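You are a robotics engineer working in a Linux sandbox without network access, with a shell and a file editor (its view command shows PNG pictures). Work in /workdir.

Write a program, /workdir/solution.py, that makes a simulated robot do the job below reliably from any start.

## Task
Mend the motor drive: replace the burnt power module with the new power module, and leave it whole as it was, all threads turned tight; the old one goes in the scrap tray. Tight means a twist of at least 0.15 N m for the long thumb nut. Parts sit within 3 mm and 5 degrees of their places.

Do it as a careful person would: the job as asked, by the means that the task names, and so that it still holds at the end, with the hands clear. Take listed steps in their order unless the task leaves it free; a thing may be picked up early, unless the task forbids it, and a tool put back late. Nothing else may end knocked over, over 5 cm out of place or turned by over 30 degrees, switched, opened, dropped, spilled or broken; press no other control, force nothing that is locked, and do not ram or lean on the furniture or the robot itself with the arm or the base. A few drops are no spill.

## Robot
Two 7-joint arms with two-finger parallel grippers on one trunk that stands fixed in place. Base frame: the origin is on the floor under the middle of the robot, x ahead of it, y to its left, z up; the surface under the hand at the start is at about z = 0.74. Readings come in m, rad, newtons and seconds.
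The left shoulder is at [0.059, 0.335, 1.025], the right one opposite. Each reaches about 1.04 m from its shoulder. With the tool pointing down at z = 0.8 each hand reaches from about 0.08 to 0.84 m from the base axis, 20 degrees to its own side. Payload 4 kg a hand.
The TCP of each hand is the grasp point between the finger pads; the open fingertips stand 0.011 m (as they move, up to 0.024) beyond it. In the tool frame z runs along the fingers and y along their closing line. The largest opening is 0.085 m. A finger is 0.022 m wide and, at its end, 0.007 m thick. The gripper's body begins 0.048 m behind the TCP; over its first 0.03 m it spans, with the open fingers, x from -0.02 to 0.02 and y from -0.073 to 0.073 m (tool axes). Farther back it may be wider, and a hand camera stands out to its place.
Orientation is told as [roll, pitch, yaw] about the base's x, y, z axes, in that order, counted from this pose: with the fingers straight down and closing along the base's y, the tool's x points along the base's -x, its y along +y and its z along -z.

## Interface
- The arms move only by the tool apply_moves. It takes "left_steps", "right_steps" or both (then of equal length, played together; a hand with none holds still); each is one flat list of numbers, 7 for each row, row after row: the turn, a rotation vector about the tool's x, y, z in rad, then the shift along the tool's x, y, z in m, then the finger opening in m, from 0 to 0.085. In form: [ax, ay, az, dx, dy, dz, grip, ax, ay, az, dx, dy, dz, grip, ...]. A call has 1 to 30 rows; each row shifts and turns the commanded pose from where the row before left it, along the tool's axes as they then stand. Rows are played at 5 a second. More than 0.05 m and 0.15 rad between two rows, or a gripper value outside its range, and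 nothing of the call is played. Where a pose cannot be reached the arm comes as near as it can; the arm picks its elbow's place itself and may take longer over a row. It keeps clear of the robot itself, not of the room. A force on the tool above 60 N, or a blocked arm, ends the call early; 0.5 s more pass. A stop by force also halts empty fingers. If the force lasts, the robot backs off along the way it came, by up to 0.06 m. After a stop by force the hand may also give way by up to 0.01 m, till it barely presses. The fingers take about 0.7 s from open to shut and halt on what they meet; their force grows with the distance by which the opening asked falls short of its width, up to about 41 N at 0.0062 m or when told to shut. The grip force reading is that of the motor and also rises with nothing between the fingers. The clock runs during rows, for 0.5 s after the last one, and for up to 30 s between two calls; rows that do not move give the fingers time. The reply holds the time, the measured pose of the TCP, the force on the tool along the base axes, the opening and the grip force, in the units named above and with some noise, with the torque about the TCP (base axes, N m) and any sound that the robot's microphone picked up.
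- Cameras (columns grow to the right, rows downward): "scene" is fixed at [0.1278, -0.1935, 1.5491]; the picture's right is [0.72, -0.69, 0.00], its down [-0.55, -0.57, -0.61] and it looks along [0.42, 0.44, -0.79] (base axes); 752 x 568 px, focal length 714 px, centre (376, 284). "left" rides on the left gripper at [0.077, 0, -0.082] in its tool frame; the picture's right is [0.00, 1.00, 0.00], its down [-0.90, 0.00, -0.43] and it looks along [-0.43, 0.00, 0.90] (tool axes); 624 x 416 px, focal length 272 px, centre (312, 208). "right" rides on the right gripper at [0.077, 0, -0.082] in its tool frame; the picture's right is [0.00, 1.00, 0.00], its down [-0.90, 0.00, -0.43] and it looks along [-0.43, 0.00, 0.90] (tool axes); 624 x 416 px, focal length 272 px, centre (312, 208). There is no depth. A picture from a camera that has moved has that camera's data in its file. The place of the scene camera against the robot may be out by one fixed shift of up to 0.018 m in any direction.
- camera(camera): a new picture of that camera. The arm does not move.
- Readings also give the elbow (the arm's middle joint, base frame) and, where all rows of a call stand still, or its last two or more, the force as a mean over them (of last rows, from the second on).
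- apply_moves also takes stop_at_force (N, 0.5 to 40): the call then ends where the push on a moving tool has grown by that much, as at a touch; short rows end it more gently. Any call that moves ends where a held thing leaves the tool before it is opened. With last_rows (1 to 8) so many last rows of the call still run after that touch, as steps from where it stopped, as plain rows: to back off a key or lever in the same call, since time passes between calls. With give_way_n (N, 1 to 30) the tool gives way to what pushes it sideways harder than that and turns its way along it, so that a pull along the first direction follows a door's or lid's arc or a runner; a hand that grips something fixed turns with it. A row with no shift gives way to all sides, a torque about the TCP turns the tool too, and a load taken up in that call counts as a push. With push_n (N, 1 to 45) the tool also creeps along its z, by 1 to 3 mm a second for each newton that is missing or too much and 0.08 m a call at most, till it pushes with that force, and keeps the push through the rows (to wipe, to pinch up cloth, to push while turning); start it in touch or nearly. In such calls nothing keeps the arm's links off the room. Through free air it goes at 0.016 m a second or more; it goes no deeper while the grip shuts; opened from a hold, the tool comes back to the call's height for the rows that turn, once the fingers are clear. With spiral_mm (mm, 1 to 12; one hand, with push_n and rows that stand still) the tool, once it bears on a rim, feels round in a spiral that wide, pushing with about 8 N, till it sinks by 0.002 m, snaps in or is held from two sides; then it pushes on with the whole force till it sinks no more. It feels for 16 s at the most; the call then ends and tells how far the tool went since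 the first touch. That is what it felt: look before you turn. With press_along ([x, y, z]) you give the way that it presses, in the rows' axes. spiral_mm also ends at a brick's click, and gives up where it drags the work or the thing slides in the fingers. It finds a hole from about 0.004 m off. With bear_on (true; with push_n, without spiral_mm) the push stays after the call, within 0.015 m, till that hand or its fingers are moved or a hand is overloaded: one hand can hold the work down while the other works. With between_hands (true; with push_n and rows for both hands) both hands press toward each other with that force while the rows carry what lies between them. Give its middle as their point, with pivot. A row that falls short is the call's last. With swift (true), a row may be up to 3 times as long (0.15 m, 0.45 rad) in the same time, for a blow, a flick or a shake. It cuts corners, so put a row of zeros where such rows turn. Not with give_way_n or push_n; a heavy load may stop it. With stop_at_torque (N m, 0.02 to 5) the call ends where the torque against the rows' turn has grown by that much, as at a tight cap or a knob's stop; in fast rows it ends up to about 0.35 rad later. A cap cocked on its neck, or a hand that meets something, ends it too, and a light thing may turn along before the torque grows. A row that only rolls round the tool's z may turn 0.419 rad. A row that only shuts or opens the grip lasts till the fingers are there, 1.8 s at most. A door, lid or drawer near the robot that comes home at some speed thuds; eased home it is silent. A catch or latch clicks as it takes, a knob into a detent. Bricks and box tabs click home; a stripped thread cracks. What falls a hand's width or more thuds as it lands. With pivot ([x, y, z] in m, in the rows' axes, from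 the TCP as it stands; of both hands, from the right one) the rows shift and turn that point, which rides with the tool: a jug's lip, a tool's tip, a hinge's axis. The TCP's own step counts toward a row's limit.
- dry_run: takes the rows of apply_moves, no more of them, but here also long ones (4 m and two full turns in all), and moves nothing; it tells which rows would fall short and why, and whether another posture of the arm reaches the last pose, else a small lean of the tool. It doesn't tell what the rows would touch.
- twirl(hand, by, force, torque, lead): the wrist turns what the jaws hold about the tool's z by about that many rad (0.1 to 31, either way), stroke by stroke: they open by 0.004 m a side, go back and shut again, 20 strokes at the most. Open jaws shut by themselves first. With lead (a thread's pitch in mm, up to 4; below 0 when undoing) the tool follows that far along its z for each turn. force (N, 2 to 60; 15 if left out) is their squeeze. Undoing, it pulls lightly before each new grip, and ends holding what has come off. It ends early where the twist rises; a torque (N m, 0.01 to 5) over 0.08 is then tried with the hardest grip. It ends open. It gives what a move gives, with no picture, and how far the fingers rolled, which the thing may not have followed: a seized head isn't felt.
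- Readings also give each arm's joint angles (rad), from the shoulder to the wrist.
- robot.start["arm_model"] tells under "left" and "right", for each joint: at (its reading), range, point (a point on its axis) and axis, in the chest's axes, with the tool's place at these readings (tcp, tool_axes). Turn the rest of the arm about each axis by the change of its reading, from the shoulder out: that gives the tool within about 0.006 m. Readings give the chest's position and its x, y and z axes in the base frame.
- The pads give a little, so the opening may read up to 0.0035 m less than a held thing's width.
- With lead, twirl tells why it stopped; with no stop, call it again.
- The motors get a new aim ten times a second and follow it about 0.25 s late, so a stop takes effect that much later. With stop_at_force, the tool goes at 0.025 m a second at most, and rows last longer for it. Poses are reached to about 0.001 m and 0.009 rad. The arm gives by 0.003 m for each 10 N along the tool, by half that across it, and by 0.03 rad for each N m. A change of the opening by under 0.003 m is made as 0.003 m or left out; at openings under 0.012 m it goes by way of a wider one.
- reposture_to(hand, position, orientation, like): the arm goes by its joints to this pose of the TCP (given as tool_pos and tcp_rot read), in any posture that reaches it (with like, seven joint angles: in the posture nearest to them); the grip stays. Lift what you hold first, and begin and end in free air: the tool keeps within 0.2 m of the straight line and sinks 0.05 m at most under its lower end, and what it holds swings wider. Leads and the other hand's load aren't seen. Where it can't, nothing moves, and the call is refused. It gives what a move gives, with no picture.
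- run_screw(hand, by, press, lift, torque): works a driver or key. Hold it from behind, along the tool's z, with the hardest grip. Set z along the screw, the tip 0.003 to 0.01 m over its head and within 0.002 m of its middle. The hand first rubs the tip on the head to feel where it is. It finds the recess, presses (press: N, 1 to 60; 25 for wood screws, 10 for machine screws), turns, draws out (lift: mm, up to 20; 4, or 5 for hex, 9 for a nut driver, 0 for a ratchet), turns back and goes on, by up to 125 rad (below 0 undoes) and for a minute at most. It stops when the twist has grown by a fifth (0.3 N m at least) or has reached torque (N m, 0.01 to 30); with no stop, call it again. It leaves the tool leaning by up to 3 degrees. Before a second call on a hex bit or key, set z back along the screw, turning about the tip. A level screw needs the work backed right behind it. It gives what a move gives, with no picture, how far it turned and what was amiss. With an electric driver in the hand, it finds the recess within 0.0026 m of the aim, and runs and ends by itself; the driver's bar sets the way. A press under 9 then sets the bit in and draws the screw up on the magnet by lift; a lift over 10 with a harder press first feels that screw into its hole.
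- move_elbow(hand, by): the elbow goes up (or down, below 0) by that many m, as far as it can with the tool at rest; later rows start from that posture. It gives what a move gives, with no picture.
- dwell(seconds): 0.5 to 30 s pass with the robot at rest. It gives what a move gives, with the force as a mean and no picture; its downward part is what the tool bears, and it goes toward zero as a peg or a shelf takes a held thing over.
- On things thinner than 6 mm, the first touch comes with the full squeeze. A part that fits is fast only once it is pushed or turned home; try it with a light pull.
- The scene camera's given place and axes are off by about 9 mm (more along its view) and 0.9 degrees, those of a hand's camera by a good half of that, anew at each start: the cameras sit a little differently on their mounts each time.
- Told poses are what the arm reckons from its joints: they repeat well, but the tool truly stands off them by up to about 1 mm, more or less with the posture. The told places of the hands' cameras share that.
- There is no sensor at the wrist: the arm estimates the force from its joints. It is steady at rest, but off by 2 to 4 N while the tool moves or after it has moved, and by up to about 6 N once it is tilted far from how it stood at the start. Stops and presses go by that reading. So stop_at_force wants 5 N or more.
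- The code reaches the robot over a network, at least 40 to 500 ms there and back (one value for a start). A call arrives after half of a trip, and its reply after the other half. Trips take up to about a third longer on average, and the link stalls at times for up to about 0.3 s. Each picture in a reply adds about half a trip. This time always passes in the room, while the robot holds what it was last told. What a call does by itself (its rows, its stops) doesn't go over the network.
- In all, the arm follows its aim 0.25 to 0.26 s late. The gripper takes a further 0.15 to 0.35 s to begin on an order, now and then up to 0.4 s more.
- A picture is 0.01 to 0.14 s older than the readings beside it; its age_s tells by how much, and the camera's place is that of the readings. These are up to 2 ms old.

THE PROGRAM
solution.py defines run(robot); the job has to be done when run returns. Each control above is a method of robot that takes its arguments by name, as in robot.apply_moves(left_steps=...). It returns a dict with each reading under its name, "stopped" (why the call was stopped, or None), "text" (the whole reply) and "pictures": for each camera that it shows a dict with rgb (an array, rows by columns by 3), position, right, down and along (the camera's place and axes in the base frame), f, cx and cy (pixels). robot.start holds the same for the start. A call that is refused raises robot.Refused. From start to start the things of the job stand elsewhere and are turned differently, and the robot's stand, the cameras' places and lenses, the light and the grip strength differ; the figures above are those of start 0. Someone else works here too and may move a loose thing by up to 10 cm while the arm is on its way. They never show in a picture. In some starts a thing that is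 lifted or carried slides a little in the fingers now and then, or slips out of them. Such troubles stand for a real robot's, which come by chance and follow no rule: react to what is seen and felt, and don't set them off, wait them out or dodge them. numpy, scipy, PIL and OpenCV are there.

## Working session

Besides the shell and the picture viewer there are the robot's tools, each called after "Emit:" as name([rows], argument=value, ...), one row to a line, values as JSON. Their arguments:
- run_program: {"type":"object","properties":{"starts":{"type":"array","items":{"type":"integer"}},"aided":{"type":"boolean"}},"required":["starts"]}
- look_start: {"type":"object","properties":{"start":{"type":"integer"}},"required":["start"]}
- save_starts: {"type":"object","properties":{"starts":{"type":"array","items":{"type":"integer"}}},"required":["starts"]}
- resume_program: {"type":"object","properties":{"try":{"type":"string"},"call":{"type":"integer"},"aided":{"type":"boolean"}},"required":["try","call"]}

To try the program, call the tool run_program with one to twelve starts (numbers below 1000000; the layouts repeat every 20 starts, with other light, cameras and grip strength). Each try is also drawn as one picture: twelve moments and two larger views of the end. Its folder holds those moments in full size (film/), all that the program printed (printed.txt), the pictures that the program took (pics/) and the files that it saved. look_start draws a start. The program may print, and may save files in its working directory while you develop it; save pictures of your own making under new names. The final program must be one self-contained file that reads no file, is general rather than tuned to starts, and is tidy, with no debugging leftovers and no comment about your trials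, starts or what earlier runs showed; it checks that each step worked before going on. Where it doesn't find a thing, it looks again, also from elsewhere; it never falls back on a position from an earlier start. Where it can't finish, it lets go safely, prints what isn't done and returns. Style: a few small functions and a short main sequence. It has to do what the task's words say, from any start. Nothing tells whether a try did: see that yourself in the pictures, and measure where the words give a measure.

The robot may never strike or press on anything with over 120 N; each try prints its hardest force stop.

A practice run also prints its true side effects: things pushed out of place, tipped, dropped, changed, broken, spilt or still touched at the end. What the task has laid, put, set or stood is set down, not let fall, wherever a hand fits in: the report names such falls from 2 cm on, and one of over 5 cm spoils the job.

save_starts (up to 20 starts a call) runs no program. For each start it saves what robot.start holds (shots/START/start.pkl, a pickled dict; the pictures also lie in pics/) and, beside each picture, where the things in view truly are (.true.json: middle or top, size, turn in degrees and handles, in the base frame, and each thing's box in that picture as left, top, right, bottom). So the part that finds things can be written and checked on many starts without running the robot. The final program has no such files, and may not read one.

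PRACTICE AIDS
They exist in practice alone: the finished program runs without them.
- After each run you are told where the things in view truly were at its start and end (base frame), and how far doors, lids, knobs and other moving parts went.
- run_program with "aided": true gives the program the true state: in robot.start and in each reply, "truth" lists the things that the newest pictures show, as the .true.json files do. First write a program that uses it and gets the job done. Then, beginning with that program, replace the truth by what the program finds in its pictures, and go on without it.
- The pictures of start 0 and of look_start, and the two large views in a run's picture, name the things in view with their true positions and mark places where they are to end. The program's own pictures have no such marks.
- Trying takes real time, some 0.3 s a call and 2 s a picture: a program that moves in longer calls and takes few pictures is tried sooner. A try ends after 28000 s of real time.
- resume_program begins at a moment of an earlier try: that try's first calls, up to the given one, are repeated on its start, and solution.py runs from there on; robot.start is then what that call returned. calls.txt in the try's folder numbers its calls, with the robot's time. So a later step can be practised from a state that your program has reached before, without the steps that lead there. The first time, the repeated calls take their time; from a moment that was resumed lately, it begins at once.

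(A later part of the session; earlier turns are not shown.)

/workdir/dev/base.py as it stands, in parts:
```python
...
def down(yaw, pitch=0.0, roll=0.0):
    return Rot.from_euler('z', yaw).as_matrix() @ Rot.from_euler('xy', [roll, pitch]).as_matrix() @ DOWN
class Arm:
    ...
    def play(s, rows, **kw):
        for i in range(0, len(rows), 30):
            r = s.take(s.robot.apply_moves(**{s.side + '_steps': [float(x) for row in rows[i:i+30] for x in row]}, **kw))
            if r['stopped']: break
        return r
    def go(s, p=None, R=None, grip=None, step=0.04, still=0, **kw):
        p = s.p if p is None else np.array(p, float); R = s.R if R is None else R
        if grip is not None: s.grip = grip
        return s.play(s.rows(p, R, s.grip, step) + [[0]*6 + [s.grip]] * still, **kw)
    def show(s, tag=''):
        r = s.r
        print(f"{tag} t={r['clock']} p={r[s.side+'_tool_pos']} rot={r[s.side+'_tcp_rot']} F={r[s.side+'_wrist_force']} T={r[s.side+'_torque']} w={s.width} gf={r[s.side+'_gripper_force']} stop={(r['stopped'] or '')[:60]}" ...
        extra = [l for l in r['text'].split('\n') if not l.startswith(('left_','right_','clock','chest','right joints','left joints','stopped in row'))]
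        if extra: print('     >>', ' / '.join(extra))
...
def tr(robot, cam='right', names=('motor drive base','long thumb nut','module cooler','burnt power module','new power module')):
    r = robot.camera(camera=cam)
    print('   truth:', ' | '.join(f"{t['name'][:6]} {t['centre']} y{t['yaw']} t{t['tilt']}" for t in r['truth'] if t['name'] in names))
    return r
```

View /workdir/tmp/a.png

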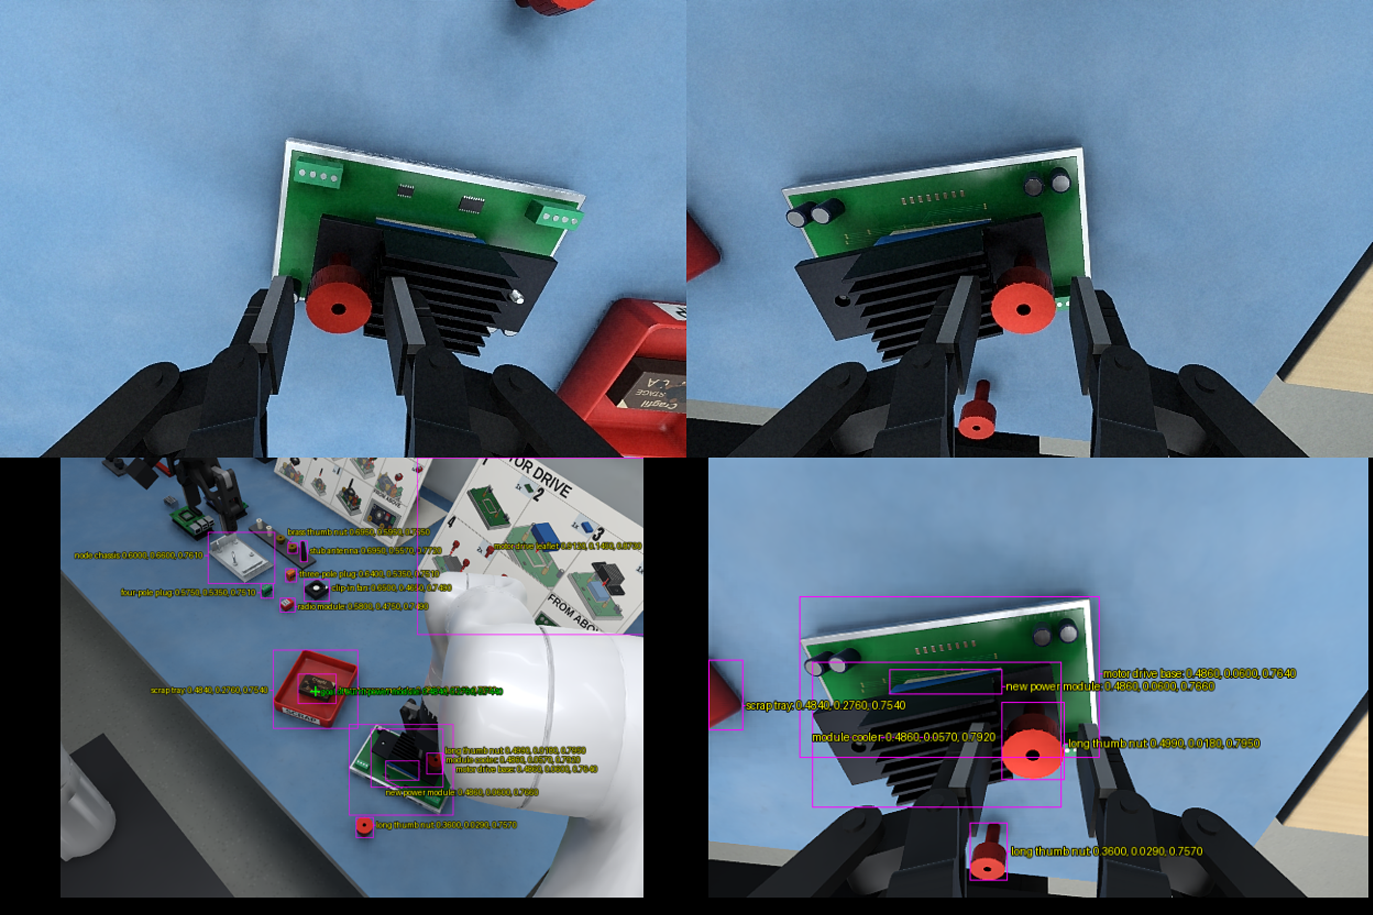

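```bash
cd /workdir; cat dev/base.py > solution.py; cat >> solution.py <<'EOF'
def run(robot):
    robot.start = robot.dwell(seconds=0.5)
    A = Arm(robot, 'right'); A.grip = 0.045
    N = ('motor drive base', 'long thumb nut', 'module cooler')
    yaw = np.radians(-69)
    A.go(A.p + [0, 0, 0.04])
    A.go([0.36, 0.029, 0.86], down(yaw), 0.045)
    A.go([0.36, 0.029, 0.784], down(yaw), still=1)
    A.play([[0]*7]*1); A.grip = 0
    A.go(A.p + [0, 0, 0.08], still=1)
    n = np.array([0.485, 0.0595]) - 0.044 * np.array([np.cos(yaw), np.sin(yaw)])
    A.go([*n, 0.86], down(yaw), still=1)
    A.go([*n, 0.838], down(yaw), still=2); A.show('over'); tr(robot, names=N)
    A.go([*n, 0.822], down(yaw), step=0.002, stop_at_force=6); A.show('touch'); tr(robot, names=N)
    z = A.p[2]
    A.play([[0,0,-0.4,0,0,0,0]]*4); A.show('back'); tr(robot, names=N)
    for k in range(7):
        t0 = A.r['clock']
        A.play([[0,0,0.4,0,0,0.4/6.283*0.0008,0]]*13, stop_at_torque=0.25); A.show('turn')
        if A.r['stopped']: break
        A.play([[0]*6+[0.034]] + [[0,0,-0.4,0,0,0,0.034]]*13 + [[0]*7]*4); 
        if k % 2: tr(robot, names=N)
    tr(robot, names=N)
    A.play([[0]*7]*4); A.show('rest')
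    for k in range(14):
        A.play([[0,0,0.1,0,0,0,0]] + [[0]*7]*3); A.show('step')
    tr(robot, names=N)
EOF
```

```text
(no output)
```

Emit:
resume_program(try="006_start0", call=141, aided=true)

```text
start 0: the program ran to its end; ended at 921 s after 49 calls; force stops 0; side effects: none; picture: runs/007_start0/film.png
truly, at the start (base frame, m): motor drive base middle [0.484, 0.062, 0.764], turned -72.0 degrees; new power module middle [0.51, -0.106, 0.749], turned -88.0 degrees; module cooler middle [0.484, 0.062, 0.788], turned -72.0 degrees; long thumb nut middle [0.47, 0.104, 0.796], turned -72.0 degrees; long thumb nut middle [0.497, 0.02, 0.796], turned -72.0 degrees; burnt power module middle [0.484, 0.062, 0.764], turned -72.0 degrees; scrap top [0.484, 0.276, 0.744], turned -66.0 degrees; scrap tray middle [0.484, 0.276, 0.754], turned -66.0 degrees; yellow patch plug middle [0.623, -0.288, 0.746], turned -90.0 degrees; yellow patch lead middle [0.513, -0.312, 0.743]; yellow patch plug middle [0.623, -0.336, 0.746], turned -90.0 degrees; radio module middle [0.58, 0.475, 0.749], turned -90.0 degrees; red patch plug middle [0.623, -0.392, 0.746], turned -90.0 degrees; clip-in fan middle [0.65, 0.465, 0.749], turned -90.0 degrees; red patch lead middle [0.514, -0.416, 0.743]; four-pole plug middle [0.575, 0.535, 0.751], turned -90.0 degrees
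truly, at the end (base frame, m): motor drive base middle [0.485, 0.059, 0.764], turned -69.0 degrees; module cooler middle [0.486, 0.059, 0.788], turned -68.0 degrees; long thumb nut middle [0.36, 0.029, 0.757], turned -78.0 degrees; long thumb nut middle [0.501, 0.018, 0.797], turned -157.0 degrees; burnt power module middle [0.483, 0.274, 0.753], turned -66.0 degrees; scrap top [0.484, 0.276, 0.744], turned -66.0 degrees; scrap tray middle [0.484, 0.276, 0.754], turned -66.0 degrees; radio module middle [0.58, 0.475, 0.749], turned -90.0 degrees; four-pole plug middle [0.575, 0.535, 0.751], turned -90.0 degrees; clip-in fan middle [0.65, 0.465, 0.749], turned -90.0 degrees; yellow patch lead middle [0.513, -0.312, 0.743]; three-pole plug middle [0.64, 0.535, 0.751], turned -90.0 degrees; stub antenna middle [0.695, 0.557, 0.772], turned 90.0 degrees; yellow patch plug middle [0.623, -0.288, 0.746], turned -90.0 degrees; node chassis middle [0.6, 0.66, 0.761], turned -90.0 degrees; brass thumb nut middle [0.695, 0.595, 0.755], turned 90.0 degrees
g t [0.36, 0.029, 0.757] y-78.0 t0 | long t [0.501, 0.018, 0.797] y-157.0 t0
turn t=886.5 p=[0.3826, 0.0012, 0.8729] rot=[0.014, 0.005, -0.244] F=[-1.4, -0.8, -0.1] T=[0.2, -0.25, 0.13] w=0.0 gf=33.3 stop=
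   truth: motor  [0.485, 0.059, 0.764] y-69.0 t0 | module [0.486, 0.059, 0.788] y-68.0 t0 | long t [0.36, 0.029, 0.757] y-78.0 t0 | long t [0.501, 0.018, 0.797] y-157.0 t0
rest t=896.2 p=[0.3824, 0.0009, 0.8734] rot=[-0.005, 0.021, -1.323] F=[-1.8, -0.4, -0.5] T=[0.1, -0.24, -0.03] w=0.0 gf=32.8 stop=
step t=897.9 p=[0.3825, 0.0004, 0.8729] rot=[-0.007, 0.019, -1.426] F=[-1.8, -1.1, 0.3] T=[0.18, -0.37, 0.16] w=0.0 gf=32.7 stop=
step t=899.6 p=[0.3828, 0.0005, 0.8729] rot=[-0.007, 0.019, -1.522] F=[-1.3, -0.6, -0.3] T=[0.12, -0.61, 0.03] w=0.0 gf=33.2 stop=
step t=901.2 p=[0.3824, 0.0003, 0.8733] rot=[-0.007, 0.017, -1.623] F=[-0.6, -0.9, 0.1] T=[-0.03, -0.2, 0.18] w=0.0 gf=33.0 stop=
step t=902.9 p=[0.3825, 0.0008, 0.8735] rot=[-0.007, 0.019, -1.726] F=[-1.0, -1.4, -0.4] T=[-0.03, -0.06, 0.06] w=0.0 gf=32.9 stop=
step t=904.5 p=[0.3827, 0.0012, 0.8731] rot=[-0.012, 0.012, -1.827] F=[-0.9, -1.8, -0.7] T=[0.06, -0.09, 0.21] w=0.0 gf=32.9 stop=
step t=906.2 p=[0.3822, 0.0007, 0.8732] rot=[-0.012, 0.012, -1.922] F=[-0.7, -2.0, -1.3] T=[0.28, -0.11, 0.12] w=0.0 gf=32.8 stop=
step t=907.9 p=[0.3827, 0.0008, 0.8733] rot=[-0.012, 0.014, -2.025] F=[-0.1, -1.2, -1.9] T=[0.07, -0.09, 0.1] w=0.0 gf=33.3 stop=
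step t=909.6 p=[0.3827, 0.0012, 0.8733] rot=[-0.012, 0.012, -2.126] F=[1.0, -1.2, -2.6] T=[0.25, 0.08, 0.11] w=0.0 gf=32.6 stop=
step t=911.3 p=[0.3826, 0.0012, 0.8732] rot=[-0.014, 0.003, -2.222] F=[1.2, -1.2, -0.9] T=[0.04, 0.2, 0.0] w=0.0 gf=32.9 stop=
step t=913.0 p=[0.3827, 0.001, 0.8731] rot=[-0.014, 0.004, -2.321] F=[0.1, -0.4, 0.6] T=[-0.04, -0.17, 0.08] w=0.0 gf=33.5 stop=
step t=914.7 p=[0.383, 0.0011, 0.873] rot=[-0.014, 0.003, -2.424] F=[0.1, 0.2, -0.9] T=[0.04, -0.11, 0.33] w=0.0 gf=32.6 stop=
step t=916.4 p=[0.3827, 0.0014, 0.8736] rot=[-0.014, 0.004, -2.526] F=[-0.8, -0.7, 0.0] T=[0.12, -0.32, 0.08] w=0.0 gf=33.2 stop=
step t=918.1 p=[0.383, 0.0009, 0.8732] rot=[-0.014, 0.003, -2.621] F=[-1.2, -1.4, 0.6] T=[0.16, -0.14, -0.08] w=0.0 gf=33.0 stop=
step t=919.8 p=[0.3825, 0.0012, 0.8731] rot=[-0.014, 0.003, -2.726] F=[-0.9, -0.1, -0.4] T=[0.04, -0.21, -0.05] w=0.0 gf=33.0 stop=
   truth: motor  [0.485, 0.059, 0.764] y-69.0 t0 | module [0.486, 0.059, 0.788] y-68.0 t0 | long t [0.36, 0.029, 0.757] y-78.0 t0 | long t [0.501, 0.018, 0.797] y-157.0 t0
```

```bash
cd /workdir; R=runs/007_start0; cat $R/printed.txt | cut -c1-220 | head -n 24
```

```text
over t=782.3 p=[0.4486, 0.02, 0.9234] rot=[-0.004, -0.005, -0.096] F=[-0.2, -0.6, -1.2] T=[0.1, -0.05, -0.04] w=0.0 gf=32.5 stop=
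     >> right hand out of reach, approached as far as the arm can: row 1 (row 1: joint 6, 7 at its end (1 is at the shoulder); short by 0.015 m and 0.14 rad)
   truth: motor  [0.485, 0.059, 0.764] y-69.0 t0 | module [0.486, 0.059, 0.788] y-68.0 t0 | long t [0.36, 0.029, 0.757] y-78.0 t0 | long t [0.501, 0.018, 0.797] y-157.0 t0
touch t=799.0 p=[0.3823, 0.0007, 0.8814] rot=[0.012, 0.011, -0.237] F=[-1.0, -1.9, -1.4] T=[0.37, -0.22, -0.1] w=0.0 gf=32.9 stop=
   truth: motor  [0.485, 0.059, 0.764] y-69.0 t0 | module [0.486, 0.059, 0.788] y-68.0 t0 | long t [0.36, 0.029, 0.757] y-78.0 t0 | long t [0.501, 0.018, 0.797] y-157.0 t0
back t=801.7 p=[0.3828, 0.0034, 0.8816] rot=[0.01, -0.009, 1.353] F=[-1.8, 0.0, 0.9] T=[-0.08, -0.29, 0.11] w=0.0 gf=32.9 stop=
   truth: motor  [0.485, 0.059, 0.764] y-69.0 t0 | module [0.486, 0.059, 0.788] y-68.0 t0 | long t [0.36, 0.029, 0.757] y-78.0 t0 | long t [0.501, 0.018, 0.797] y-157.0 t0
turn t=805.3 p=[0.3822, 0.001, 0.8813] rot=[0.014, 0.011, -0.242] F=[0.4, 0.5, -1.6] T=[-0.1, 0.0, -0.03] w=0.0 gf=32.9 stop=
     >> right hand out of reach, approached as far as the arm can: row 5 (row 5: joint 6, 7 at its end (1 is at the shoulder); short by 0.002 m and 0.401 rad)
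turn t=817.8 p=[0.3827, 0.0011, 0.8798] rot=[0.014, 0.011, -0.246] F=[0.1, -2.5, 1.1] T=[0.25, -0.05, 0.18] w=0.0 gf=33.1 stop=
   truth: motor  [0.485, 0.059, 0.764] y-69.0 t0 | module [0.486, 0.059, 0.788] y-68.0 t0 | long t [0.36, 0.029, 0.757] y-78.0 t0 | long t [0.501, 0.018, 0.797] y-157.0 t0
turn t=832.6 p=[0.3822, 0.0008, 0.8788] rot=[0.016, 0.007, -0.239] F=[-0.8, -1.3, 0.1] T=[0.09, -0.23, 0.05] w=0.0 gf=32.8 stop=
turn t=844.9 p=[0.3823, 0.001, 0.8774] rot=[0.014, 0.005, -0.241] F=[0.0, -1.2, -0.8] T=[0.27, -0.02, 0.09] w=0.0 gf=32.9 stop=
   truth: motor  [0.485, 0.059, 0.764] y-69.0 t0 | module [0.486, 0.059, 0.788] y-68.0 t0 | long t [0.36, 0.029, 0.757] y-78.0 t0 | long t [0.501, 0.018, 0.797] y-157.0 t0
turn t=858.5 p=[0.3822, 0.001, 0.8759] rot=[0.016, 0.004, -0.237] F=[-0.6, -2.4, 1.4] T=[0.23, -0.19, 0.04] w=0.0 gf=32.8 stop=
turn t=872.8 p=[0.3824, 0.0011, 0.8739] rot=[0.014, 0.007, -0.241] F=[0.7, -1.8, -0.3] T=[0.17, 0.12, 0.16] w=0.0 gf=33.3 stop=
   truth: motor  [0.485, 0.059, 0.764] y-69.0 t0 | module [0.486, 0.059, 0.788] y-68.0 t0 | long t [0.36, 0.029, 0.757] y-78.0 t0 | long t [0.501, 0.018, 0.797] y-157.0 t0
turn t=886.5 p=[0.3826, 0.0012, 0.8729] rot=[0.014, 0.005, -0.244] F=[-1.4, -0.8, -0.1] T=[0.2, -0.25, 0.13] w=0.0 gf=33.3 stop=
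   truth: motor  [0.485, 0.059, 0.764] y-69.0 t0 | module [0.486, 0.059, 0.788] y-68.0 t0 | long t [0.36, 0.029, 0.757] y-78.0 t0 | long t [0.501, 0.018, 0.797] y-157.0 t0
rest t=896.2 p=[0.3824, 0.0009, 0.8734] rot=[-0.005, 0.021, -1.323] F=[-1.8, -0.4, -0.5] T=[0.1, -0.24, -0.03] w=0.0 gf=32.8 stop=
step t=897.9 p=[0.3825, 0.0004, 0.8729] rot=[-0.007, 0.019, -1.426] F=[-1.8, -1.1, 0.3] T=[0.18, -0.37, 0.16] w=0.0 gf=32.7 stop=
step t=899.6 p=[0.3828, 0.0005, 0.8729] rot=[-0.007, 0.019, -1.522] F=[-1.3, -0.6, -0.3] T=[0.12, -0.61, 0.03] w=0.0 gf=33.2 stop=
step t=901.2 p=[0.3824, 0.0003, 0.8733] rot=[-0.007, 0.017, -1.623] F=[-0.6, -0.9, 0.1] T=[-0.03, -0.2, 0.18] w=0.0 gf=33.0 stop=
step t=902.9 p=[0.3825, 0.0008, 0.8735] rot=[-0.007, 0.019, -1.726] F=[-1.0, -1.4, -0.4] T=[-0.03, -0.06, 0.06] w=0.0 gf=32.9 stop=
```

```bash
cd /workdir; cat > dev/base.py <<'EOF'
import numpy as np, cv2, pickle
from scipy.spatial.transform import Rotation as Rot
DOWN = np.diag([-1.0, 1.0, -1.0])
def wrap(a): return (a + np.pi) % (2 * np.pi) - np.pi
def Rz(a): return Rot.from_euler('z', a).as_matrix()
def down(yaw, pitch=0.0, roll=0.0):
    return Rz(yaw) @ Rot.from_euler('xy', [roll, pitch]).as_matrix() @ DOWN
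def heading(R): return np.arctan2(-R[0, 1], R[1, 1])
class Arm:
    def __init__(s, robot, side):
        s.robot, s.side = robot, side
        s.sign = 1 if side == 'left' else -1
        s.shoulder = np.array([0.06, 0.335 * s.sign, 1.025])
        s.take(robot.start); s.grip = min(0.085, s.width); s.sync()
    def sync(s): s.ap, s.aR = s.p.copy(), s.R.copy()
    def take(s, r):
        s.r = r
        s.p = np.array(r[s.side + '_tool_pos'])
        s.R = Rot.from_euler('xyz', r[s.side + '_tcp_rot']).as_matrix() @ DOWN
        s.width = r[s.side + '_width']; s.F = np.array(r[s.side + '_wrist_force']); s.T = np.array(r[s.side + '_torque'])
        s.q = r[s.side + '_joint angles']; s.elbow = np.array(r[s.side + '_elbow'])
        return r
    def bearing(s, p): return np.arctan2(*(p - s.shoulder)[1::-1])
    def q7(s, p, yaw): return wrap(np.pi - s.sign * (yaw - s.bearing(p)))
    def rows(s, p, R, grip, step=0.04, turn=0.14):
        p0, R0 = s.ap, s.aR
        y0, y1 = heading(R0), heading(R)
        guess = -s.sign * (s.q7(p, y1) - s.q[6]) + s.bearing(p) - s.bearing(p0)
        dy = guess + wrap(y1 - y0 - guess)
        if abs(wrap(y1 - y0)) < 0.1: dy = wrap(y1 - y0)
        w = Rot.from_matrix((Rz(-y0) @ R0).T @ Rz(-y1) @ R).as_rotvec()
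        n = int(max(1, np.ceil(np.linalg.norm(p - p0) / step), np.ceil((abs(dy) + np.linalg.norm(w)) / turn)))
        Rs = [Rz(dy * i / n) @ R0 @ Rot.from_rotvec(w * i / n).as_matrix() for i in range(n + 1)]
        return [[*Rot.from_matrix(a.T @ b).as_rotvec(), *(a.T @ (p - p0) / n), grip] for a, b in zip(Rs, Rs[1:])]
    def play(s, rows, **kw):
        for i in range(0, len(rows), 30):
            r = s.take(s.robot.apply_moves(**{s.side + '_steps': [float(x) for row in rows[i:i+30] for x in row]}, **kw))
            for row in rows[i:i+30]:
                s.ap = s.ap + s.aR @ np.array(row[3:6]); s.aR = s.aR @ Rot.from_rotvec(row[:3]).as_matrix()
            if 'out of reach' in r['text']: s.show('UNREACHED'); s.sync(); raise RuntimeError('reach')
            if r['stopped'] or 'push_n' in kw: s.sync()
            if r['stopped']: break
        return r
    def go(s, p=None, R=None, grip=None, step=0.04, still=0, **kw):
        p = s.ap if p is None else np.array(p, float); R = s.aR if R is None else R
        if grip is not None: s.grip = grip
        return s.play(s.rows(p, R, s.grip, step) + [[0]*6 + [s.grip]] * still, **kw)
    def jaws(s, grip):
        s.grip = grip; return s.play([[0]*6 + [grip]])
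    def twirl(s, **kw):
        r = s.take(s.robot.twirl(hand=s.side, **kw)); s.sync(); s.grip = 0 if s.r[s.side + '_gripper_force'] > 5 else s.width; return r
    def show(s, tag=''):
        r = s.r
        print(f"{tag} t={r['clock']} p={r[s.side+'_tool_pos']} rot={r[s.side+'_tcp_rot']} F={r[s.side+'_wrist_force']} T={r[s.side+'_torque']} w={s.width} gf={r[s.side+'_gripper_force']} q7={s.q[6]} ez={s.elbow[2]} stop={(r['stopped'] or '')[:60]}")
        extra = [l for l in r['text'].split('\n') if not l.startswith(('left_','right_','clock','chest','right joints','left joints','stopped in row'))]
        if extra: print('     >>', ' / '.join(extra))
def thing(r, name):
    return [t for t in r['truth'] if t['name'] == name]
def tr(robot, cam='right', names=('motor drive base','long thumb nut','module cooler','burnt power module','new power module')):
    r = robot.camera(camera=cam)
    print('   truth:', ' | '.join(f"{t['name'][:6]} {t['centre']} y{t['yaw']} t{t['tilt']}" for t in r['truth'] if t['name'] in names))
    return r
EOF
cat dev/base.py > solution.py; cat >> solution.py <<'EOF'
def run(robot):
    robot.start = robot.dwell(seconds=0.5)
    A = Arm(robot, 'right'); A.grip = 0.045
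    N = ('motor drive base', 'long thumb nut', 'module cooler')
    yaw = np.radians(-69)
    A.show('start')
    A.go(A.p + [0, 0, 0.04])
    A.go([0.36, 0.029, 0.86], down(yaw), 0.045); A.show('above')
    A.take(robot.move_elbow(hand='right', by=0.3)); A.show('elbow'); print(A.q)
    A.go([0.36, 0.029, 0.784], down(yaw), still=1)
    A.jaws(0)
    A.go(A.p + [0, 0, 0.08], still=1)
    n = np.array([0.485, 0.0595]) - 0.044 * np.array([np.cos(yaw), np.sin(yaw)])
    A.go([*n, 0.86], down(yaw), still=1)
    A.go([*n, 0.838], down(yaw), still=2); A.show('over'); tr(robot, names=N)
    A.go([*n, 0.822], down(yaw), step=0.002, stop_at_force=6); A.show('touch'); tr(robot, names=N)
    for k in range(12):
        A.play([[0,0,0.4,0,0,0.4/6.283*0.0008,0]]*10, stop_at_torque=0.25); A.show('turn')
        if A.r['stopped']: break
        A.jaws(0.034); A.play([[0,0,-0.4,0,0,0,0.034]]*10); A.jaws(0)
        if k % 3 == 0: tr(robot, names=N)
    tr(robot, names=N)
    A.jaws(0.034); A.play([[0,0,-0.4,0,0,0,0.034]]*2);
    def mean(tag):
        A.take(robot.dwell(seconds=2)); t1 = A.T[2]; A.take(robot.dwell(seconds=2)); print(tag, 'yaw', round(heading(A.R), 3), 'Tz', t1, A.T[2], 'Fz', A.F[2])
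    mean('open'); A.jaws(0); mean('shut')
    for k in range(8):
        A.play([[0,0,0.06,0,0,0,0]]); mean('step')
        if k % 2: tr(robot, names=N)
EOF
```

```text
(no output)
```

Emit:
resume_program(try="006_start0", call=141, aided=true)

```text
start 0: the program ran to its end; ended at 923 s after 68 calls; force stops 0; side effects: dr sink is still touched; dr nut0 is still touched; picture: runs/008_start0/film.png
truly, at the start (base frame, m): motor drive base middle [0.484, 0.062, 0.764], turned -72.0 degrees; new power module middle [0.51, -0.106, 0.749], turned -88.0 degrees; module cooler middle [0.484, 0.062, 0.788], turned -72.0 degrees; long thumb nut middle [0.47, 0.104, 0.796], turned -72.0 degrees; long thumb nut middle [0.497, 0.02, 0.796], turned -72.0 degrees; burnt power module middle [0.484, 0.062, 0.764], turned -72.0 degrees; scrap top [0.484, 0.276, 0.744], turned -66.0 degrees; scrap tray middle [0.484, 0.276, 0.754], turned -66.0 degrees; yellow patch plug middle [0.623, -0.288, 0.746], turned -90.0 degrees; yellow patch lead middle [0.513, -0.312, 0.743]; yellow patch plug middle [0.623, -0.336, 0.746], turned -90.0 degrees; radio module middle [0.58, 0.475, 0.749], turned -90.0 degrees; red patch plug middle [0.623, -0.392, 0.746], turned -90.0 degrees; clip-in fan middle [0.65, 0.465, 0.749], turned -90.0 degrees; red patch lead middle [0.514, -0.416, 0.743]; four-pole plug middle [0.575, 0.535, 0.751], turned -90.0 degrees
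truly, at the end (base frame, m): motor drive base middle [0.485, 0.06, 0.764], turned -72.0 degrees; new power module middle [0.485, 0.06, 0.764], turned -72.0 degrees; module cooler middle [0.485, 0.059, 0.788], turned -71.0 degrees; long thumb nut middle [0.471, 0.102, 0.799], turned 8.0 degrees; long thumb nut middle [0.499, 0.018, 0.797], turned -160.0 degrees; burnt power module middle [0.483, 0.274, 0.753], turned -66.0 degrees; scrap top [0.484, 0.276, 0.744], turned -66.0 degrees; scrap tray middle [0.484, 0.276, 0.754], turned -66.0 degrees; radio module middle [0.58, 0.475, 0.749], turned -90.0 degrees; four-pole plug middle [0.575, 0.535, 0.751], turned -90.0 degrees; clip-in fan middle [0.65, 0.465, 0.749], turned -90.0 degrees; three-pole plug middle [0.64, 0.535, 0.751], turned -90.0 degrees; stub antenna middle [0.695, 0.557, 0.772], turned 90.0 degrees; node chassis middle [0.6, 0.66, 0.761], turned -90.0 degrees; brass thumb nut middle [0.695, 0.595, 0.755], turned 90.0 degrees; brass thumb nut middle [0.695, 0.635, 0.755], turned 90.0 degrees
69.0 t0 | module [0.486, 0.059, 0.788] y-68.0 t0 | long t [0.47, 0.101, 0.801] y-79.0 t0 | long t [0.501, 0.018, 0.797] y-157.0 t0
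turn t=801.4 p=[0.4693, 0.1007, 0.8284] rot=[0.0, 0.007, 1.082] F=[0.5, -1.5, 2.3] T=[0.06, -0.06, 0.08] w=0.0244 gf=40.4 q7=-2.321 ez=1.2242 stop=
   truth: motor  [0.485, 0.06, 0.764] y-69.0 t0 | module [0.486, 0.059, 0.788] y-68.0 t0 | long t [0.469, 0.101, 0.801] y51.0 t0 | long t [0.501, 0.019, 0.797] y-157.0 t0
turn t=814.8 p=[0.4692, 0.1013, 0.8268] rot=[0.004, 0.002, 1.072] F=[0.0, -1.9, -0.4] T=[0.26, -0.43, 0.06] w=0.0232 gf=40.5 q7=-2.311 ez=1.2189 stop=
turn t=828.1 p=[0.4694, 0.1009, 0.8264] rot=[0.002, 0.0, 1.074] F=[-1.4, -3.1, 1.5] T=[0.41, -0.37, 0.07] w=0.0232 gf=40.6 q7=-2.321 ez=1.2241 stop=
turn t=839.8 p=[0.4703, 0.1016, 0.8253] rot=[0.0, 0.0, 1.078] F=[2.2, -1.6, -1.0] T=[0.28, -0.17, 0.17] w=0.0232 gf=40.9 q7=-2.33 ez=1.2281 stop=
   truth: motor  [0.485, 0.06, 0.764] y-70.0 t0 | module [0.486, 0.06, 0.788] y-70.0 t0 | long t [0.47, 0.101, 0.799] y83.0 t0 | long t [0.5, 0.018, 0.797] y-159.0 t0
turn t=849.1 p=[0.4699, 0.102, 0.825] rot=[0.002, -0.003, -2.126] F=[-3.4, -0.2, -2.3] T=[-0.21, -0.6, 0.09] w=0.0232 gf=41.3 q7=0.042 ez=1.2869 stop=stopped in row 4 (right hand): the torque grew by the amount
   truth: motor  [0.484, 0.059, 0.764] y-71.0 t0 | module [0.485, 0.059, 0.788] y-71.0 t0 | long t [0.469, 0.101, 0.799] y35.0 t0 | long t [0.498, 0.018, 0.797] y-159.0 t0
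open yaw -1.325 Tz 0.13 0.12 Fz -0.9
shut yaw -1.323 Tz 0.09 0.09 Fz -1.0
step yaw -1.381 Tz 0.14 0.14 Fz -0.6
step yaw -1.44 Tz 0.1 0.09 Fz -0.8
   truth: motor  [0.485, 0.06, 0.764] y-72.0 t0 | module [0.486, 0.061, 0.788] y-72.0 t0 | long t [0.471, 0.102, 0.799] y28.0 t0 | long t [0.499, 0.018, 0.797] y-160.0 t0
step yaw -1.504 Tz -0.07 -0.06 Fz -1.0
step yaw -1.565 Tz 0.09 0.07 Fz -0.2
   truth: motor  [0.485, 0.06, 0.764] y-72.0 t0 | module [0.486, 0.061, 0.788] y-72.0 t0 | long t [0.471, 0.102, 0.799] y21.0 t0 | long t [0.499, 0.018, 0.797] y-160.0 t0
step yaw -1.621 Tz 0.16 0.18 Fz 0.4
step yaw -1.677 Tz 0.04 0.03 Fz -1.2
   truth: motor  [0.485, 0.06, 0.764] y-72.0 t0 | module [0.486, 0.061, 0.788] y-72.0 t0 | long t [0.471, 0.102, 0.799] y15.0 t0 | long t [0.499, 0.018, 0.797] y-160.0 t0
step yaw -1.737 Tz -0.15 -0.16 Fz -0.8
step yaw -1.801 Tz 0.09 0.04 Fz -0.6
   truth: motor  [0.485, 0.06, 0.764] y-72.0 t0 | module [0.485, 0.059, 0.788] y-71.0 t0 | long t [0.471, 0.102, 0.799] y8.0 t0 | long t [0.499, 0.018, 0.797] y-160.0 t0
```

```bash
cd /workdir; R=runs/008_start0; cat $R/printed.txt | cut -c1-220 | head -n 24
```

```text
start t=771.6 p=[0.5012, 0.0188, 0.8262] rot=[-0.009, -0.007, 0.538] F=[-1.3, -3.1, -0.5] T=[0.53, -0.45, 0.08] w=0.0376 gf=0.1 q7=-2.848 ez=1.2881 stop=
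above t=781.9 p=[0.3599, 0.0291, 0.8606] rot=[-0.005, 0.0, -1.202] F=[0.4, -0.8, 0.9] T=[0.1, -0.18, 0.14] w=0.0456 gf=0.1 q7=0.754 ez=1.363 stop=
elbow t=783.2 p=[0.3604, 0.0292, 0.8602] rot=[-0.007, 0.0, -1.206] F=[0.2, -0.5, 0.6] T=[0.0, -0.22, 0.13] w=0.0456 gf=0.1 q7=0.824 ez=1.368 stop=
     >> right hand out of reach, approached as far as the arm can: row 1
[0.627, 0.623, -0.375, 1.688, 0.274, 0.888, 0.824]
over t=791.8 p=[0.4699, 0.101, 0.8376] rot=[-0.005, 0.0, -1.206] F=[-0.4, -1.3, 0.3] T=[0.23, -0.25, -0.09] w=0.0244 gf=40.8 q7=0.929 ez=1.288 stop=
   truth: motor  [0.485, 0.059, 0.764] y-69.0 t0 | module [0.486, 0.059, 0.788] y-68.0 t0 | long t [0.47, 0.1, 0.81] y-79.0 t0 | long t [0.501, 0.018, 0.797] y-157.0 t0
touch t=795.0 p=[0.4696, 0.1012, 0.8289] rot=[-0.007, 0.0, -1.206] F=[0.5, -0.2, 0.2] T=[-0.1, 0.12, 0.09] w=0.0244 gf=41.0 q7=0.927 ez=1.2839 stop=stopped in row 9 (right hand): the force on the tool changed
   truth: motor  [0.485, 0.059, 0.764] y-69.0 t0 | module [0.486, 0.059, 0.788] y-68.0 t0 | long t [0.47, 0.101, 0.801] y-79.0 t0 | long t [0.501, 0.018, 0.797] y-157.0 t0
turn t=801.4 p=[0.4693, 0.1007, 0.8284] rot=[0.0, 0.007, 1.082] F=[0.5, -1.5, 2.3] T=[0.06, -0.06, 0.08] w=0.0244 gf=40.4 q7=-2.321 ez=1.2242 stop=
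   truth: motor  [0.485, 0.06, 0.764] y-69.0 t0 | module [0.486, 0.059, 0.788] y-68.0 t0 | long t [0.469, 0.101, 0.801] y51.0 t0 | long t [0.501, 0.019, 0.797] y-157.0 t0
turn t=814.8 p=[0.4692, 0.1013, 0.8268] rot=[0.004, 0.002, 1.072] F=[0.0, -1.9, -0.4] T=[0.26, -0.43, 0.06] w=0.0232 gf=40.5 q7=-2.311 ez=1.2189 stop=
turn t=828.1 p=[0.4694, 0.1009, 0.8264] rot=[0.002, 0.0, 1.074] F=[-1.4, -3.1, 1.5] T=[0.41, -0.37, 0.07] w=0.0232 gf=40.6 q7=-2.321 ez=1.2241 stop=
turn t=839.8 p=[0.4703, 0.1016, 0.8253] rot=[0.0, 0.0, 1.078] F=[2.2, -1.6, -1.0] T=[0.28, -0.17, 0.17] w=0.0232 gf=40.9 q7=-2.33 ez=1.2281 stop=
   truth: motor  [0.485, 0.06, 0.764] y-70.0 t0 | module [0.486, 0.06, 0.788] y-70.0 t0 | long t [0.47, 0.101, 0.799] y83.0 t0 | long t [0.5, 0.018, 0.797] y-159.0 t0
turn t=849.1 p=[0.4699, 0.102, 0.825] rot=[0.002, -0.003, -2.126] F=[-3.4, -0.2, -2.3] T=[-0.21, -0.6, 0.09] w=0.0232 gf=41.3 q7=0.042 ez=1.2869 stop=stopped in row 4 (right hand): the torque grew by the amount
   truth: motor  [0.484, 0.059, 0.764] y-71.0 t0 | module [0.485, 0.059, 0.788] y-71.0 t0 | long t [0.469, 0.101, 0.799] y35.0 t0 | long t [0.498, 0.018, 0.797] y-159.0 t0
open yaw -1.325 Tz 0.13 0.12 Fz -0.9
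shut yaw -1.323 Tz 0.09 0.09 Fz -1.0
step yaw -1.381 Tz 0.14 0.14 Fz -0.6
step yaw -1.44 Tz 0.1 0.09 Fz -0.8
   truth: motor  [0.485, 0.06, 0.764] y-72.0 t0 | module [0.486, 0.061, 0.788] y-72.0 t0 | long t [0.471, 0.102, 0.799] y28.0 t0 | long t [0.499, 0.018, 0.797] y-160.0 t0
step yaw -1.504 Tz -0.07 -0.06 Fz -1.0
step yaw -1.565 Tz 0.09 0.07 Fz -0.2
```

```bash
cd /workdir; cat dev/base.py > solution.py; cat >> solution.py <<'EOF'
def ang(robot):
    r = robot.camera(camera='right')
    b = thing(r, 'motor drive base')[0]; c = thing(r, 'module cooler')[0]
    return f"base {b['yaw']} cool {c['centre'][2]} nuts " + str([(n['centre'][2], (n['yaw'] - b['yaw']) % 360) for n in thing(r, 'long thumb nut')]), [n['centre'] for n in thing(r, 'long thumb nut')]
def run(robot):
    robot.start = robot.dwell(seconds=0.5)
    A = Arm(robot, 'right'); A.grip = 0.045
    A.jaws(0.04); A.go([0.471, 0.102, 0.831], down(-1.25))
    for k in range(3):
        A.twirl(by=31, force=15, torque=0.25, lead=0.8); A.show('twirl'); print(ang(robot)[0])
        if A.r['stopped']: break
    A.go(A.p + [0, 0, 0.03], grip=0.04); A.go(R=down(-1.25)); s, ns = ang(robot)
    n = min(ns, key=lambda c: c[1])
    A.go([n[0], n[1], 0.858]); A.go([n[0], n[1], 0.8285])
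    for k in range(3):
        A.twirl(by=31, force=15, torque=0.25, lead=0.8); A.show('twirl'); print(ang(robot)[0])
        if A.r['stopped']: break
    A.go(R=down(-0.7), grip=0.04); A.jaws(0)
    for k in range(6):
        A.play([[0,0,0.05,0,0,0,0]]*2); A.take(robot.dwell(seconds=1)); print('free', round(heading(A.R), 3), A.T[2], A.F[2], ang(robot)[0])
    for k in range(12):
        A.play([[0,0,0,0,0,0,0]]*2+[[0,0,0.05,0,0,0,0]]*2, push_n=20, bear_on=True); t = A.T[2]; A.take(robot.dwell(seconds=1)); print('push', round(heading(A.R), 3), A.p[2], t, A.T[2], A.F[2], ang(robot)[0], 'sound' in A.r['text'])
EOF
```

```text
(no output)
```

Emit:
resume_program(try="008_start0", call=209, aided=true)

```text
start 0: the program ran to its end; ended at 1156 s after 70 calls; force stops 0; side effects: dr sink is still touched; dr nut1 is still touched; picture: runs/009_start0/film.png
truly, at the start (base frame, m): motor drive base middle [0.484, 0.062, 0.764], turned -72.0 degrees; new power module middle [0.51, -0.106, 0.749], turned -88.0 degrees; module cooler middle [0.484, 0.062, 0.788], turned -72.0 degrees; long thumb nut middle [0.47, 0.104, 0.796], turned -72.0 degrees; long thumb nut middle [0.497, 0.02, 0.796], turned -72.0 degrees; burnt power module middle [0.484, 0.062, 0.764], turned -72.0 degrees; scrap top [0.484, 0.276, 0.744], turned -66.0 degrees; scrap tray middle [0.484, 0.276, 0.754], turned -66.0 degrees; yellow patch plug middle [0.623, -0.288, 0.746], turned -90.0 degrees; yellow patch lead middle [0.513, -0.312, 0.743]; yellow patch plug middle [0.623, -0.336, 0.746], turned -90.0 degrees; radio module middle [0.58, 0.475, 0.749], turned -90.0 degrees; red patch plug middle [0.623, -0.392, 0.746], turned -90.0 degrees; clip-in fan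 middle [0.65, 0.465, 0.749], turned -90.0 degrees; red patch lead middle [0.514, -0.416, 0.743]; four-pole plug middle [0.575, 0.535, 0.751], turned -90.0 degrees
truly, at the end (base frame, m): motor drive base middle [0.497, 0.066, 0.764], turned -87.0 degrees; new power module middle [0.497, 0.066, 0.764], turned -87.0 degrees; module cooler middle [0.498, 0.066, 0.787], turned -87.0 degrees; long thumb nut middle [0.495, 0.11, 0.796], turned 162.0 degrees; long thumb nut middle [0.499, 0.022, 0.796], turned -92.0 degrees; burnt power module middle [0.483, 0.274, 0.753], turned -66.0 degrees; scrap top [0.484, 0.276, 0.744], turned -66.0 degrees; scrap tray middle [0.484, 0.276, 0.754], turned -66.0 degrees; radio module middle [0.58, 0.475, 0.749], turned -90.0 degrees; four-pole plug middle [0.575, 0.535, 0.751], turned -90.0 degrees; yellow patch lead middle [0.513, -0.312, 0.743]; clip-in fan middle [0.65, 0.465, 0.749], turned -90.0 degrees; three-pole plug middle [0.64, 0.535, 0.751], turned -90.0 degrees; stub antenna middle [0.695, 0.557, 0.772], turned 90.0 degrees; node chassis middle [0.6, 0.66, 0.761], turned -90.0 degrees; brass thumb nut middle [0.695, 0.595, 0.755], turned 90.0 degrees
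strokes: 6
base -71.0 cool 0.788 nuts [(0.797, 186.0), (0.797, 271.0)]
twirl t=1034.0 p=[0.4702, 0.1031, 0.8294] rot=[-0.016, -0.004, 2.698] F=[-1.8, -0.3, 0.7] T=[-0.03, -0.49, 0.1] w=0.0364 gf=0.1 q7=-1.182 ez=1.297 stop=the twist at the wrist rose to the torque asked for
     >> fingers rolled: 4.904 / strokes: 4 / stopped: the twist at the wrist rose to the torque asked for
base -72.0 cool 0.788 nuts [(0.796, 249.0), (0.797, 272.0)]
twirl t=1076.2 p=[0.4987, 0.0192, 0.8287] rot=[0.0, 0.003, -2.955] F=[-1.7, -1.2, -0.4] T=[0.12, -0.27, -0.08] w=0.0376 gf=0.0 q7=-0.494 ez=1.3181 stop=the twist at the wrist rose to the torque asked for
     >> fingers rolled: 4.765 / strokes: 4 / stopped: the twist at the wrist rose to the torque asked for
base -72.0 cool 0.788 nuts [(0.796, 249.0), (0.797, 356.0)]
free -0.798 0.08 0.0 base -72.0 cool 0.788 nuts [(0.796, 249.0), (0.797, 356.0)]
free -0.901 0.04 1.1 base -72.0 cool 0.788 nuts [(0.796, 249.0), (0.797, 356.0)]
free -0.986 0.53 1.5 base -73.0 cool 0.788 nuts [(0.796, 249.0), (0.797, 355.0)]
free -1.079 0.6 0.3 base -76.0 cool 0.788 nuts [(0.796, 249.0), (0.797, 355.0)]
free -1.185 0.31 -0.6 base -82.0 cool 0.788 nuts [(0.796, 249.0), (0.797, 355.0)]
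free -1.29 0.38 -0.3 base -87.0 cool 0.788 nuts [(0.796, 249.0), (0.797, 355.0)]
push -1.384 0.8272 0.56 0.49 18.9 base -87.0 cool 0.788 nuts [(0.796, 249.0), (0.797, 355.0)] False
push -1.489 0.8261 0.38 0.34 19.9 base -87.0 cool 0.788 nuts [(0.796, 249.0), (0.797, 355.0)] False
push -1.59 0.8248 0.22 0.17 19.1 base -87.0 cool 0.788 nuts [(0.796, 249.0), (0.797, 355.0)] False
push -1.691 0.8235 0.24 0.19 19.1 base -87.0 cool 0.788 nuts [(0.796, 249.0), (0.797, 355.0)] False
push -1.797 0.8221 -0.03 -0.02 19.8 base -87.0 cool 0.788 nuts [(0.796, 249.0), (0.797, 355.0)] False
push -1.901 0.8203 -0.16 -0.16 18.9 base -87.0 cool 0.788 nuts [(0.796, 249.0), (0.797, 356.0)] False
push -1.988 0.8197 0.33 0.33 19.4 base -87.0 cool 0.787 nuts [(0.796, 249.0), (0.796, 355.0)] False
push -2.072 0.8193 1.01 0.97 20.6 base -87.0 cool 0.787 nuts [(0.796, 249.0), (0.796, 355.0)] False
push -2.175 0.8193 1.01 0.91 19.8 base -87.0 cool 0.787 nuts [(0.796, 249.0), (0.796, 355.0)] False
push -2.274 0.8192 0.88 0.78 20.0 base -87.0 cool 0.787 nuts [(0.796, 249.0), (0.796, 355.0)] False
push -2.377 0.8191 0.63 0.58 21.0 base -87.0 cool 0.787 nuts [(0.796, 249.0), (0.796, 355.0)] False
push -2.476 0.8192 0.62 0.54 21.0 base -87.0 cool 0.787 nuts [(0.796, 249.0), (0.796, 355.0)] False
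```

```bash
cd /workdir; R=runs/009_start0; cat $R/printed.txt | cut -c1-220 | head -n 16
```

```text
twirl t=993.1 p=[0.4708, 0.1022, 0.8296] rot=[0.014, 0.002, 0.668] F=[-0.8, -2.2, -0.7] T=[0.38, -0.1, 0.13] w=0.0372 gf=0.1 q7=-2.946 ez=1.2771 stop=
     >> fingers rolled: 16.93 / strokes: 6
base -71.0 cool 0.788 nuts [(0.797, 186.0), (0.797, 271.0)]
twirl t=1034.0 p=[0.4702, 0.1031, 0.8294] rot=[-0.016, -0.004, 2.698] F=[-1.8, -0.3, 0.7] T=[-0.03, -0.49, 0.1] w=0.0364 gf=0.1 q7=-1.182 ez=1.297 stop=the twist at the wrist rose to the torque asked for
     >> fingers rolled: 4.904 / strokes: 4 / stopped: the twist at the wrist rose to the torque asked for
base -72.0 cool 0.788 nuts [(0.796, 249.0), (0.797, 272.0)]
twirl t=1076.2 p=[0.4987, 0.0192, 0.8287] rot=[0.0, 0.003, -2.955] F=[-1.7, -1.2, -0.4] T=[0.12, -0.27, -0.08] w=0.0376 gf=0.0 q7=-0.494 ez=1.3181 stop=the twist at the wrist rose to the torque asked for
     >> fingers rolled: 4.765 / strokes: 4 / stopped: the twist at the wrist rose to the torque asked for
base -72.0 cool 0.788 nuts [(0.796, 249.0), (0.797, 356.0)]
free -0.798 0.08 0.0 base -72.0 cool 0.788 nuts [(0.796, 249.0), (0.797, 356.0)]
free -0.901 0.04 1.1 base -72.0 cool 0.788 nuts [(0.796, 249.0), (0.797, 356.0)]
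free -0.986 0.53 1.5 base -73.0 cool 0.788 nuts [(0.796, 249.0), (0.797, 355.0)]
free -1.079 0.6 0.3 base -76.0 cool 0.788 nuts [(0.796, 249.0), (0.797, 355.0)]
free -1.185 0.31 -0.6 base -82.0 cool 0.788 nuts [(0.796, 249.0), (0.797, 355.0)]
free -1.29 0.38 -0.3 base -87.0 cool 0.788 nuts [(0.796, 249.0), (0.797, 355.0)]
push -1.384 0.8272 0.56 0.49 18.9 base -87.0 cool 0.788 nuts [(0.796, 249.0), (0.797, 355.0)] False
```

```bash
cd /workdir; cat dev/base.py > solution.py; cat >> solution.py <<'EOF'
LOG = []
def snap(A, tag):
    r = A.robot.camera(camera=A.side)
    LOG.append(dict(tag=tag, side=A.side, pic=r['pictures'][A.side], truth=r['truth'], p=A.p.copy(), R=A.R.copy(), width=A.width, q=A.q))
    return r
def run(robot):
    try: work(robot)
    finally: pickle.dump(LOG, open('log.pkl', 'wb'))
def work(robot):
    arms = [Arm(robot, 'right'), Arm(robot, 'left')]
    b = thing(robot.start, 'motor drive base')[0]; m = thing(robot.start, 'new power module')[0]
    c = np.array(b['centre']); mc = np.array(m['centre'])
    A, O = sorted(arms, key=lambda a: max(np.linalg.norm((x - a.shoulder)[:2]) for x in (c, mc)))
    O.go([0.42, 0.48 * O.sign, 1.0], down(0.8 * O.sign))
    yaw = np.radians(b['yaw']) + (np.pi if A.sign > 0 else 0)
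    def view(t, y, z, pitch=0, back=0.02):
        R = down(y, pitch)
        A.go(np.array([t[0], t[1], z]) - down(y)[:, 0] * back, R, still=1)
    home = A.bearing(c) + np.pi
    view(c, home + A.sign * -2.1, 0.92); snap(A, 'far')
    for k, d in enumerate((-2.1, 0, 2.1)):
        view(c, home + A.sign * d, 0.87); snap(A, 'cal')
    view(c, home, 0.87, 0.3, 0.0); snap(A, 'tilt')
    u = np.array([np.cos(np.radians(b['yaw'])), np.sin(np.radians(b['yaw'])), 0])
    for s in (1, -1):
        view(c + s * 0.044 * u, yaw, 0.86, 0, 0); snap(A, 'nut')
    my = np.radians(m['yaw']) + (np.pi if A.sign > 0 else 0)
    view(mc, my, 0.86); r = snap(A, 'mod')
    m = thing(r, 'new power module')[0]; mc = np.array(m['centre']); my = np.radians(m['yaw']) + (np.pi if A.sign > 0 else 0)
    A.grip = 0.06; view(mc, my, 0.86, 0, 0); view(mc, my, 0.81, 0, 0); r = snap(A, 'mod low')
    if np.linalg.norm(np.array(thing(r, 'new power module')[0]['centre']) - mc) > 0.003: print('moved'); return
    view(mc, my, 0.77, 0, 0); A.jaws(0); snap(A, 'held')
    view(mc, my, 0.87, 0, 0); snap(A, 'lifted')
    view(c, yaw, 0.87, 0, 0); snap(A, 'carried')
    view(mc, my, 0.87, 0, 0); view(mc, my, 0.785, 0, 0); snap(A, 'back')
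    A.go([mc[0], mc[1], 0.765], step=0.002, stop_at_force=5); A.jaws(0.06); view(mc, my, 0.87, 0, 0)
    print(A.side, A.r['clock'])
EOF
```

```text
(no output)
```

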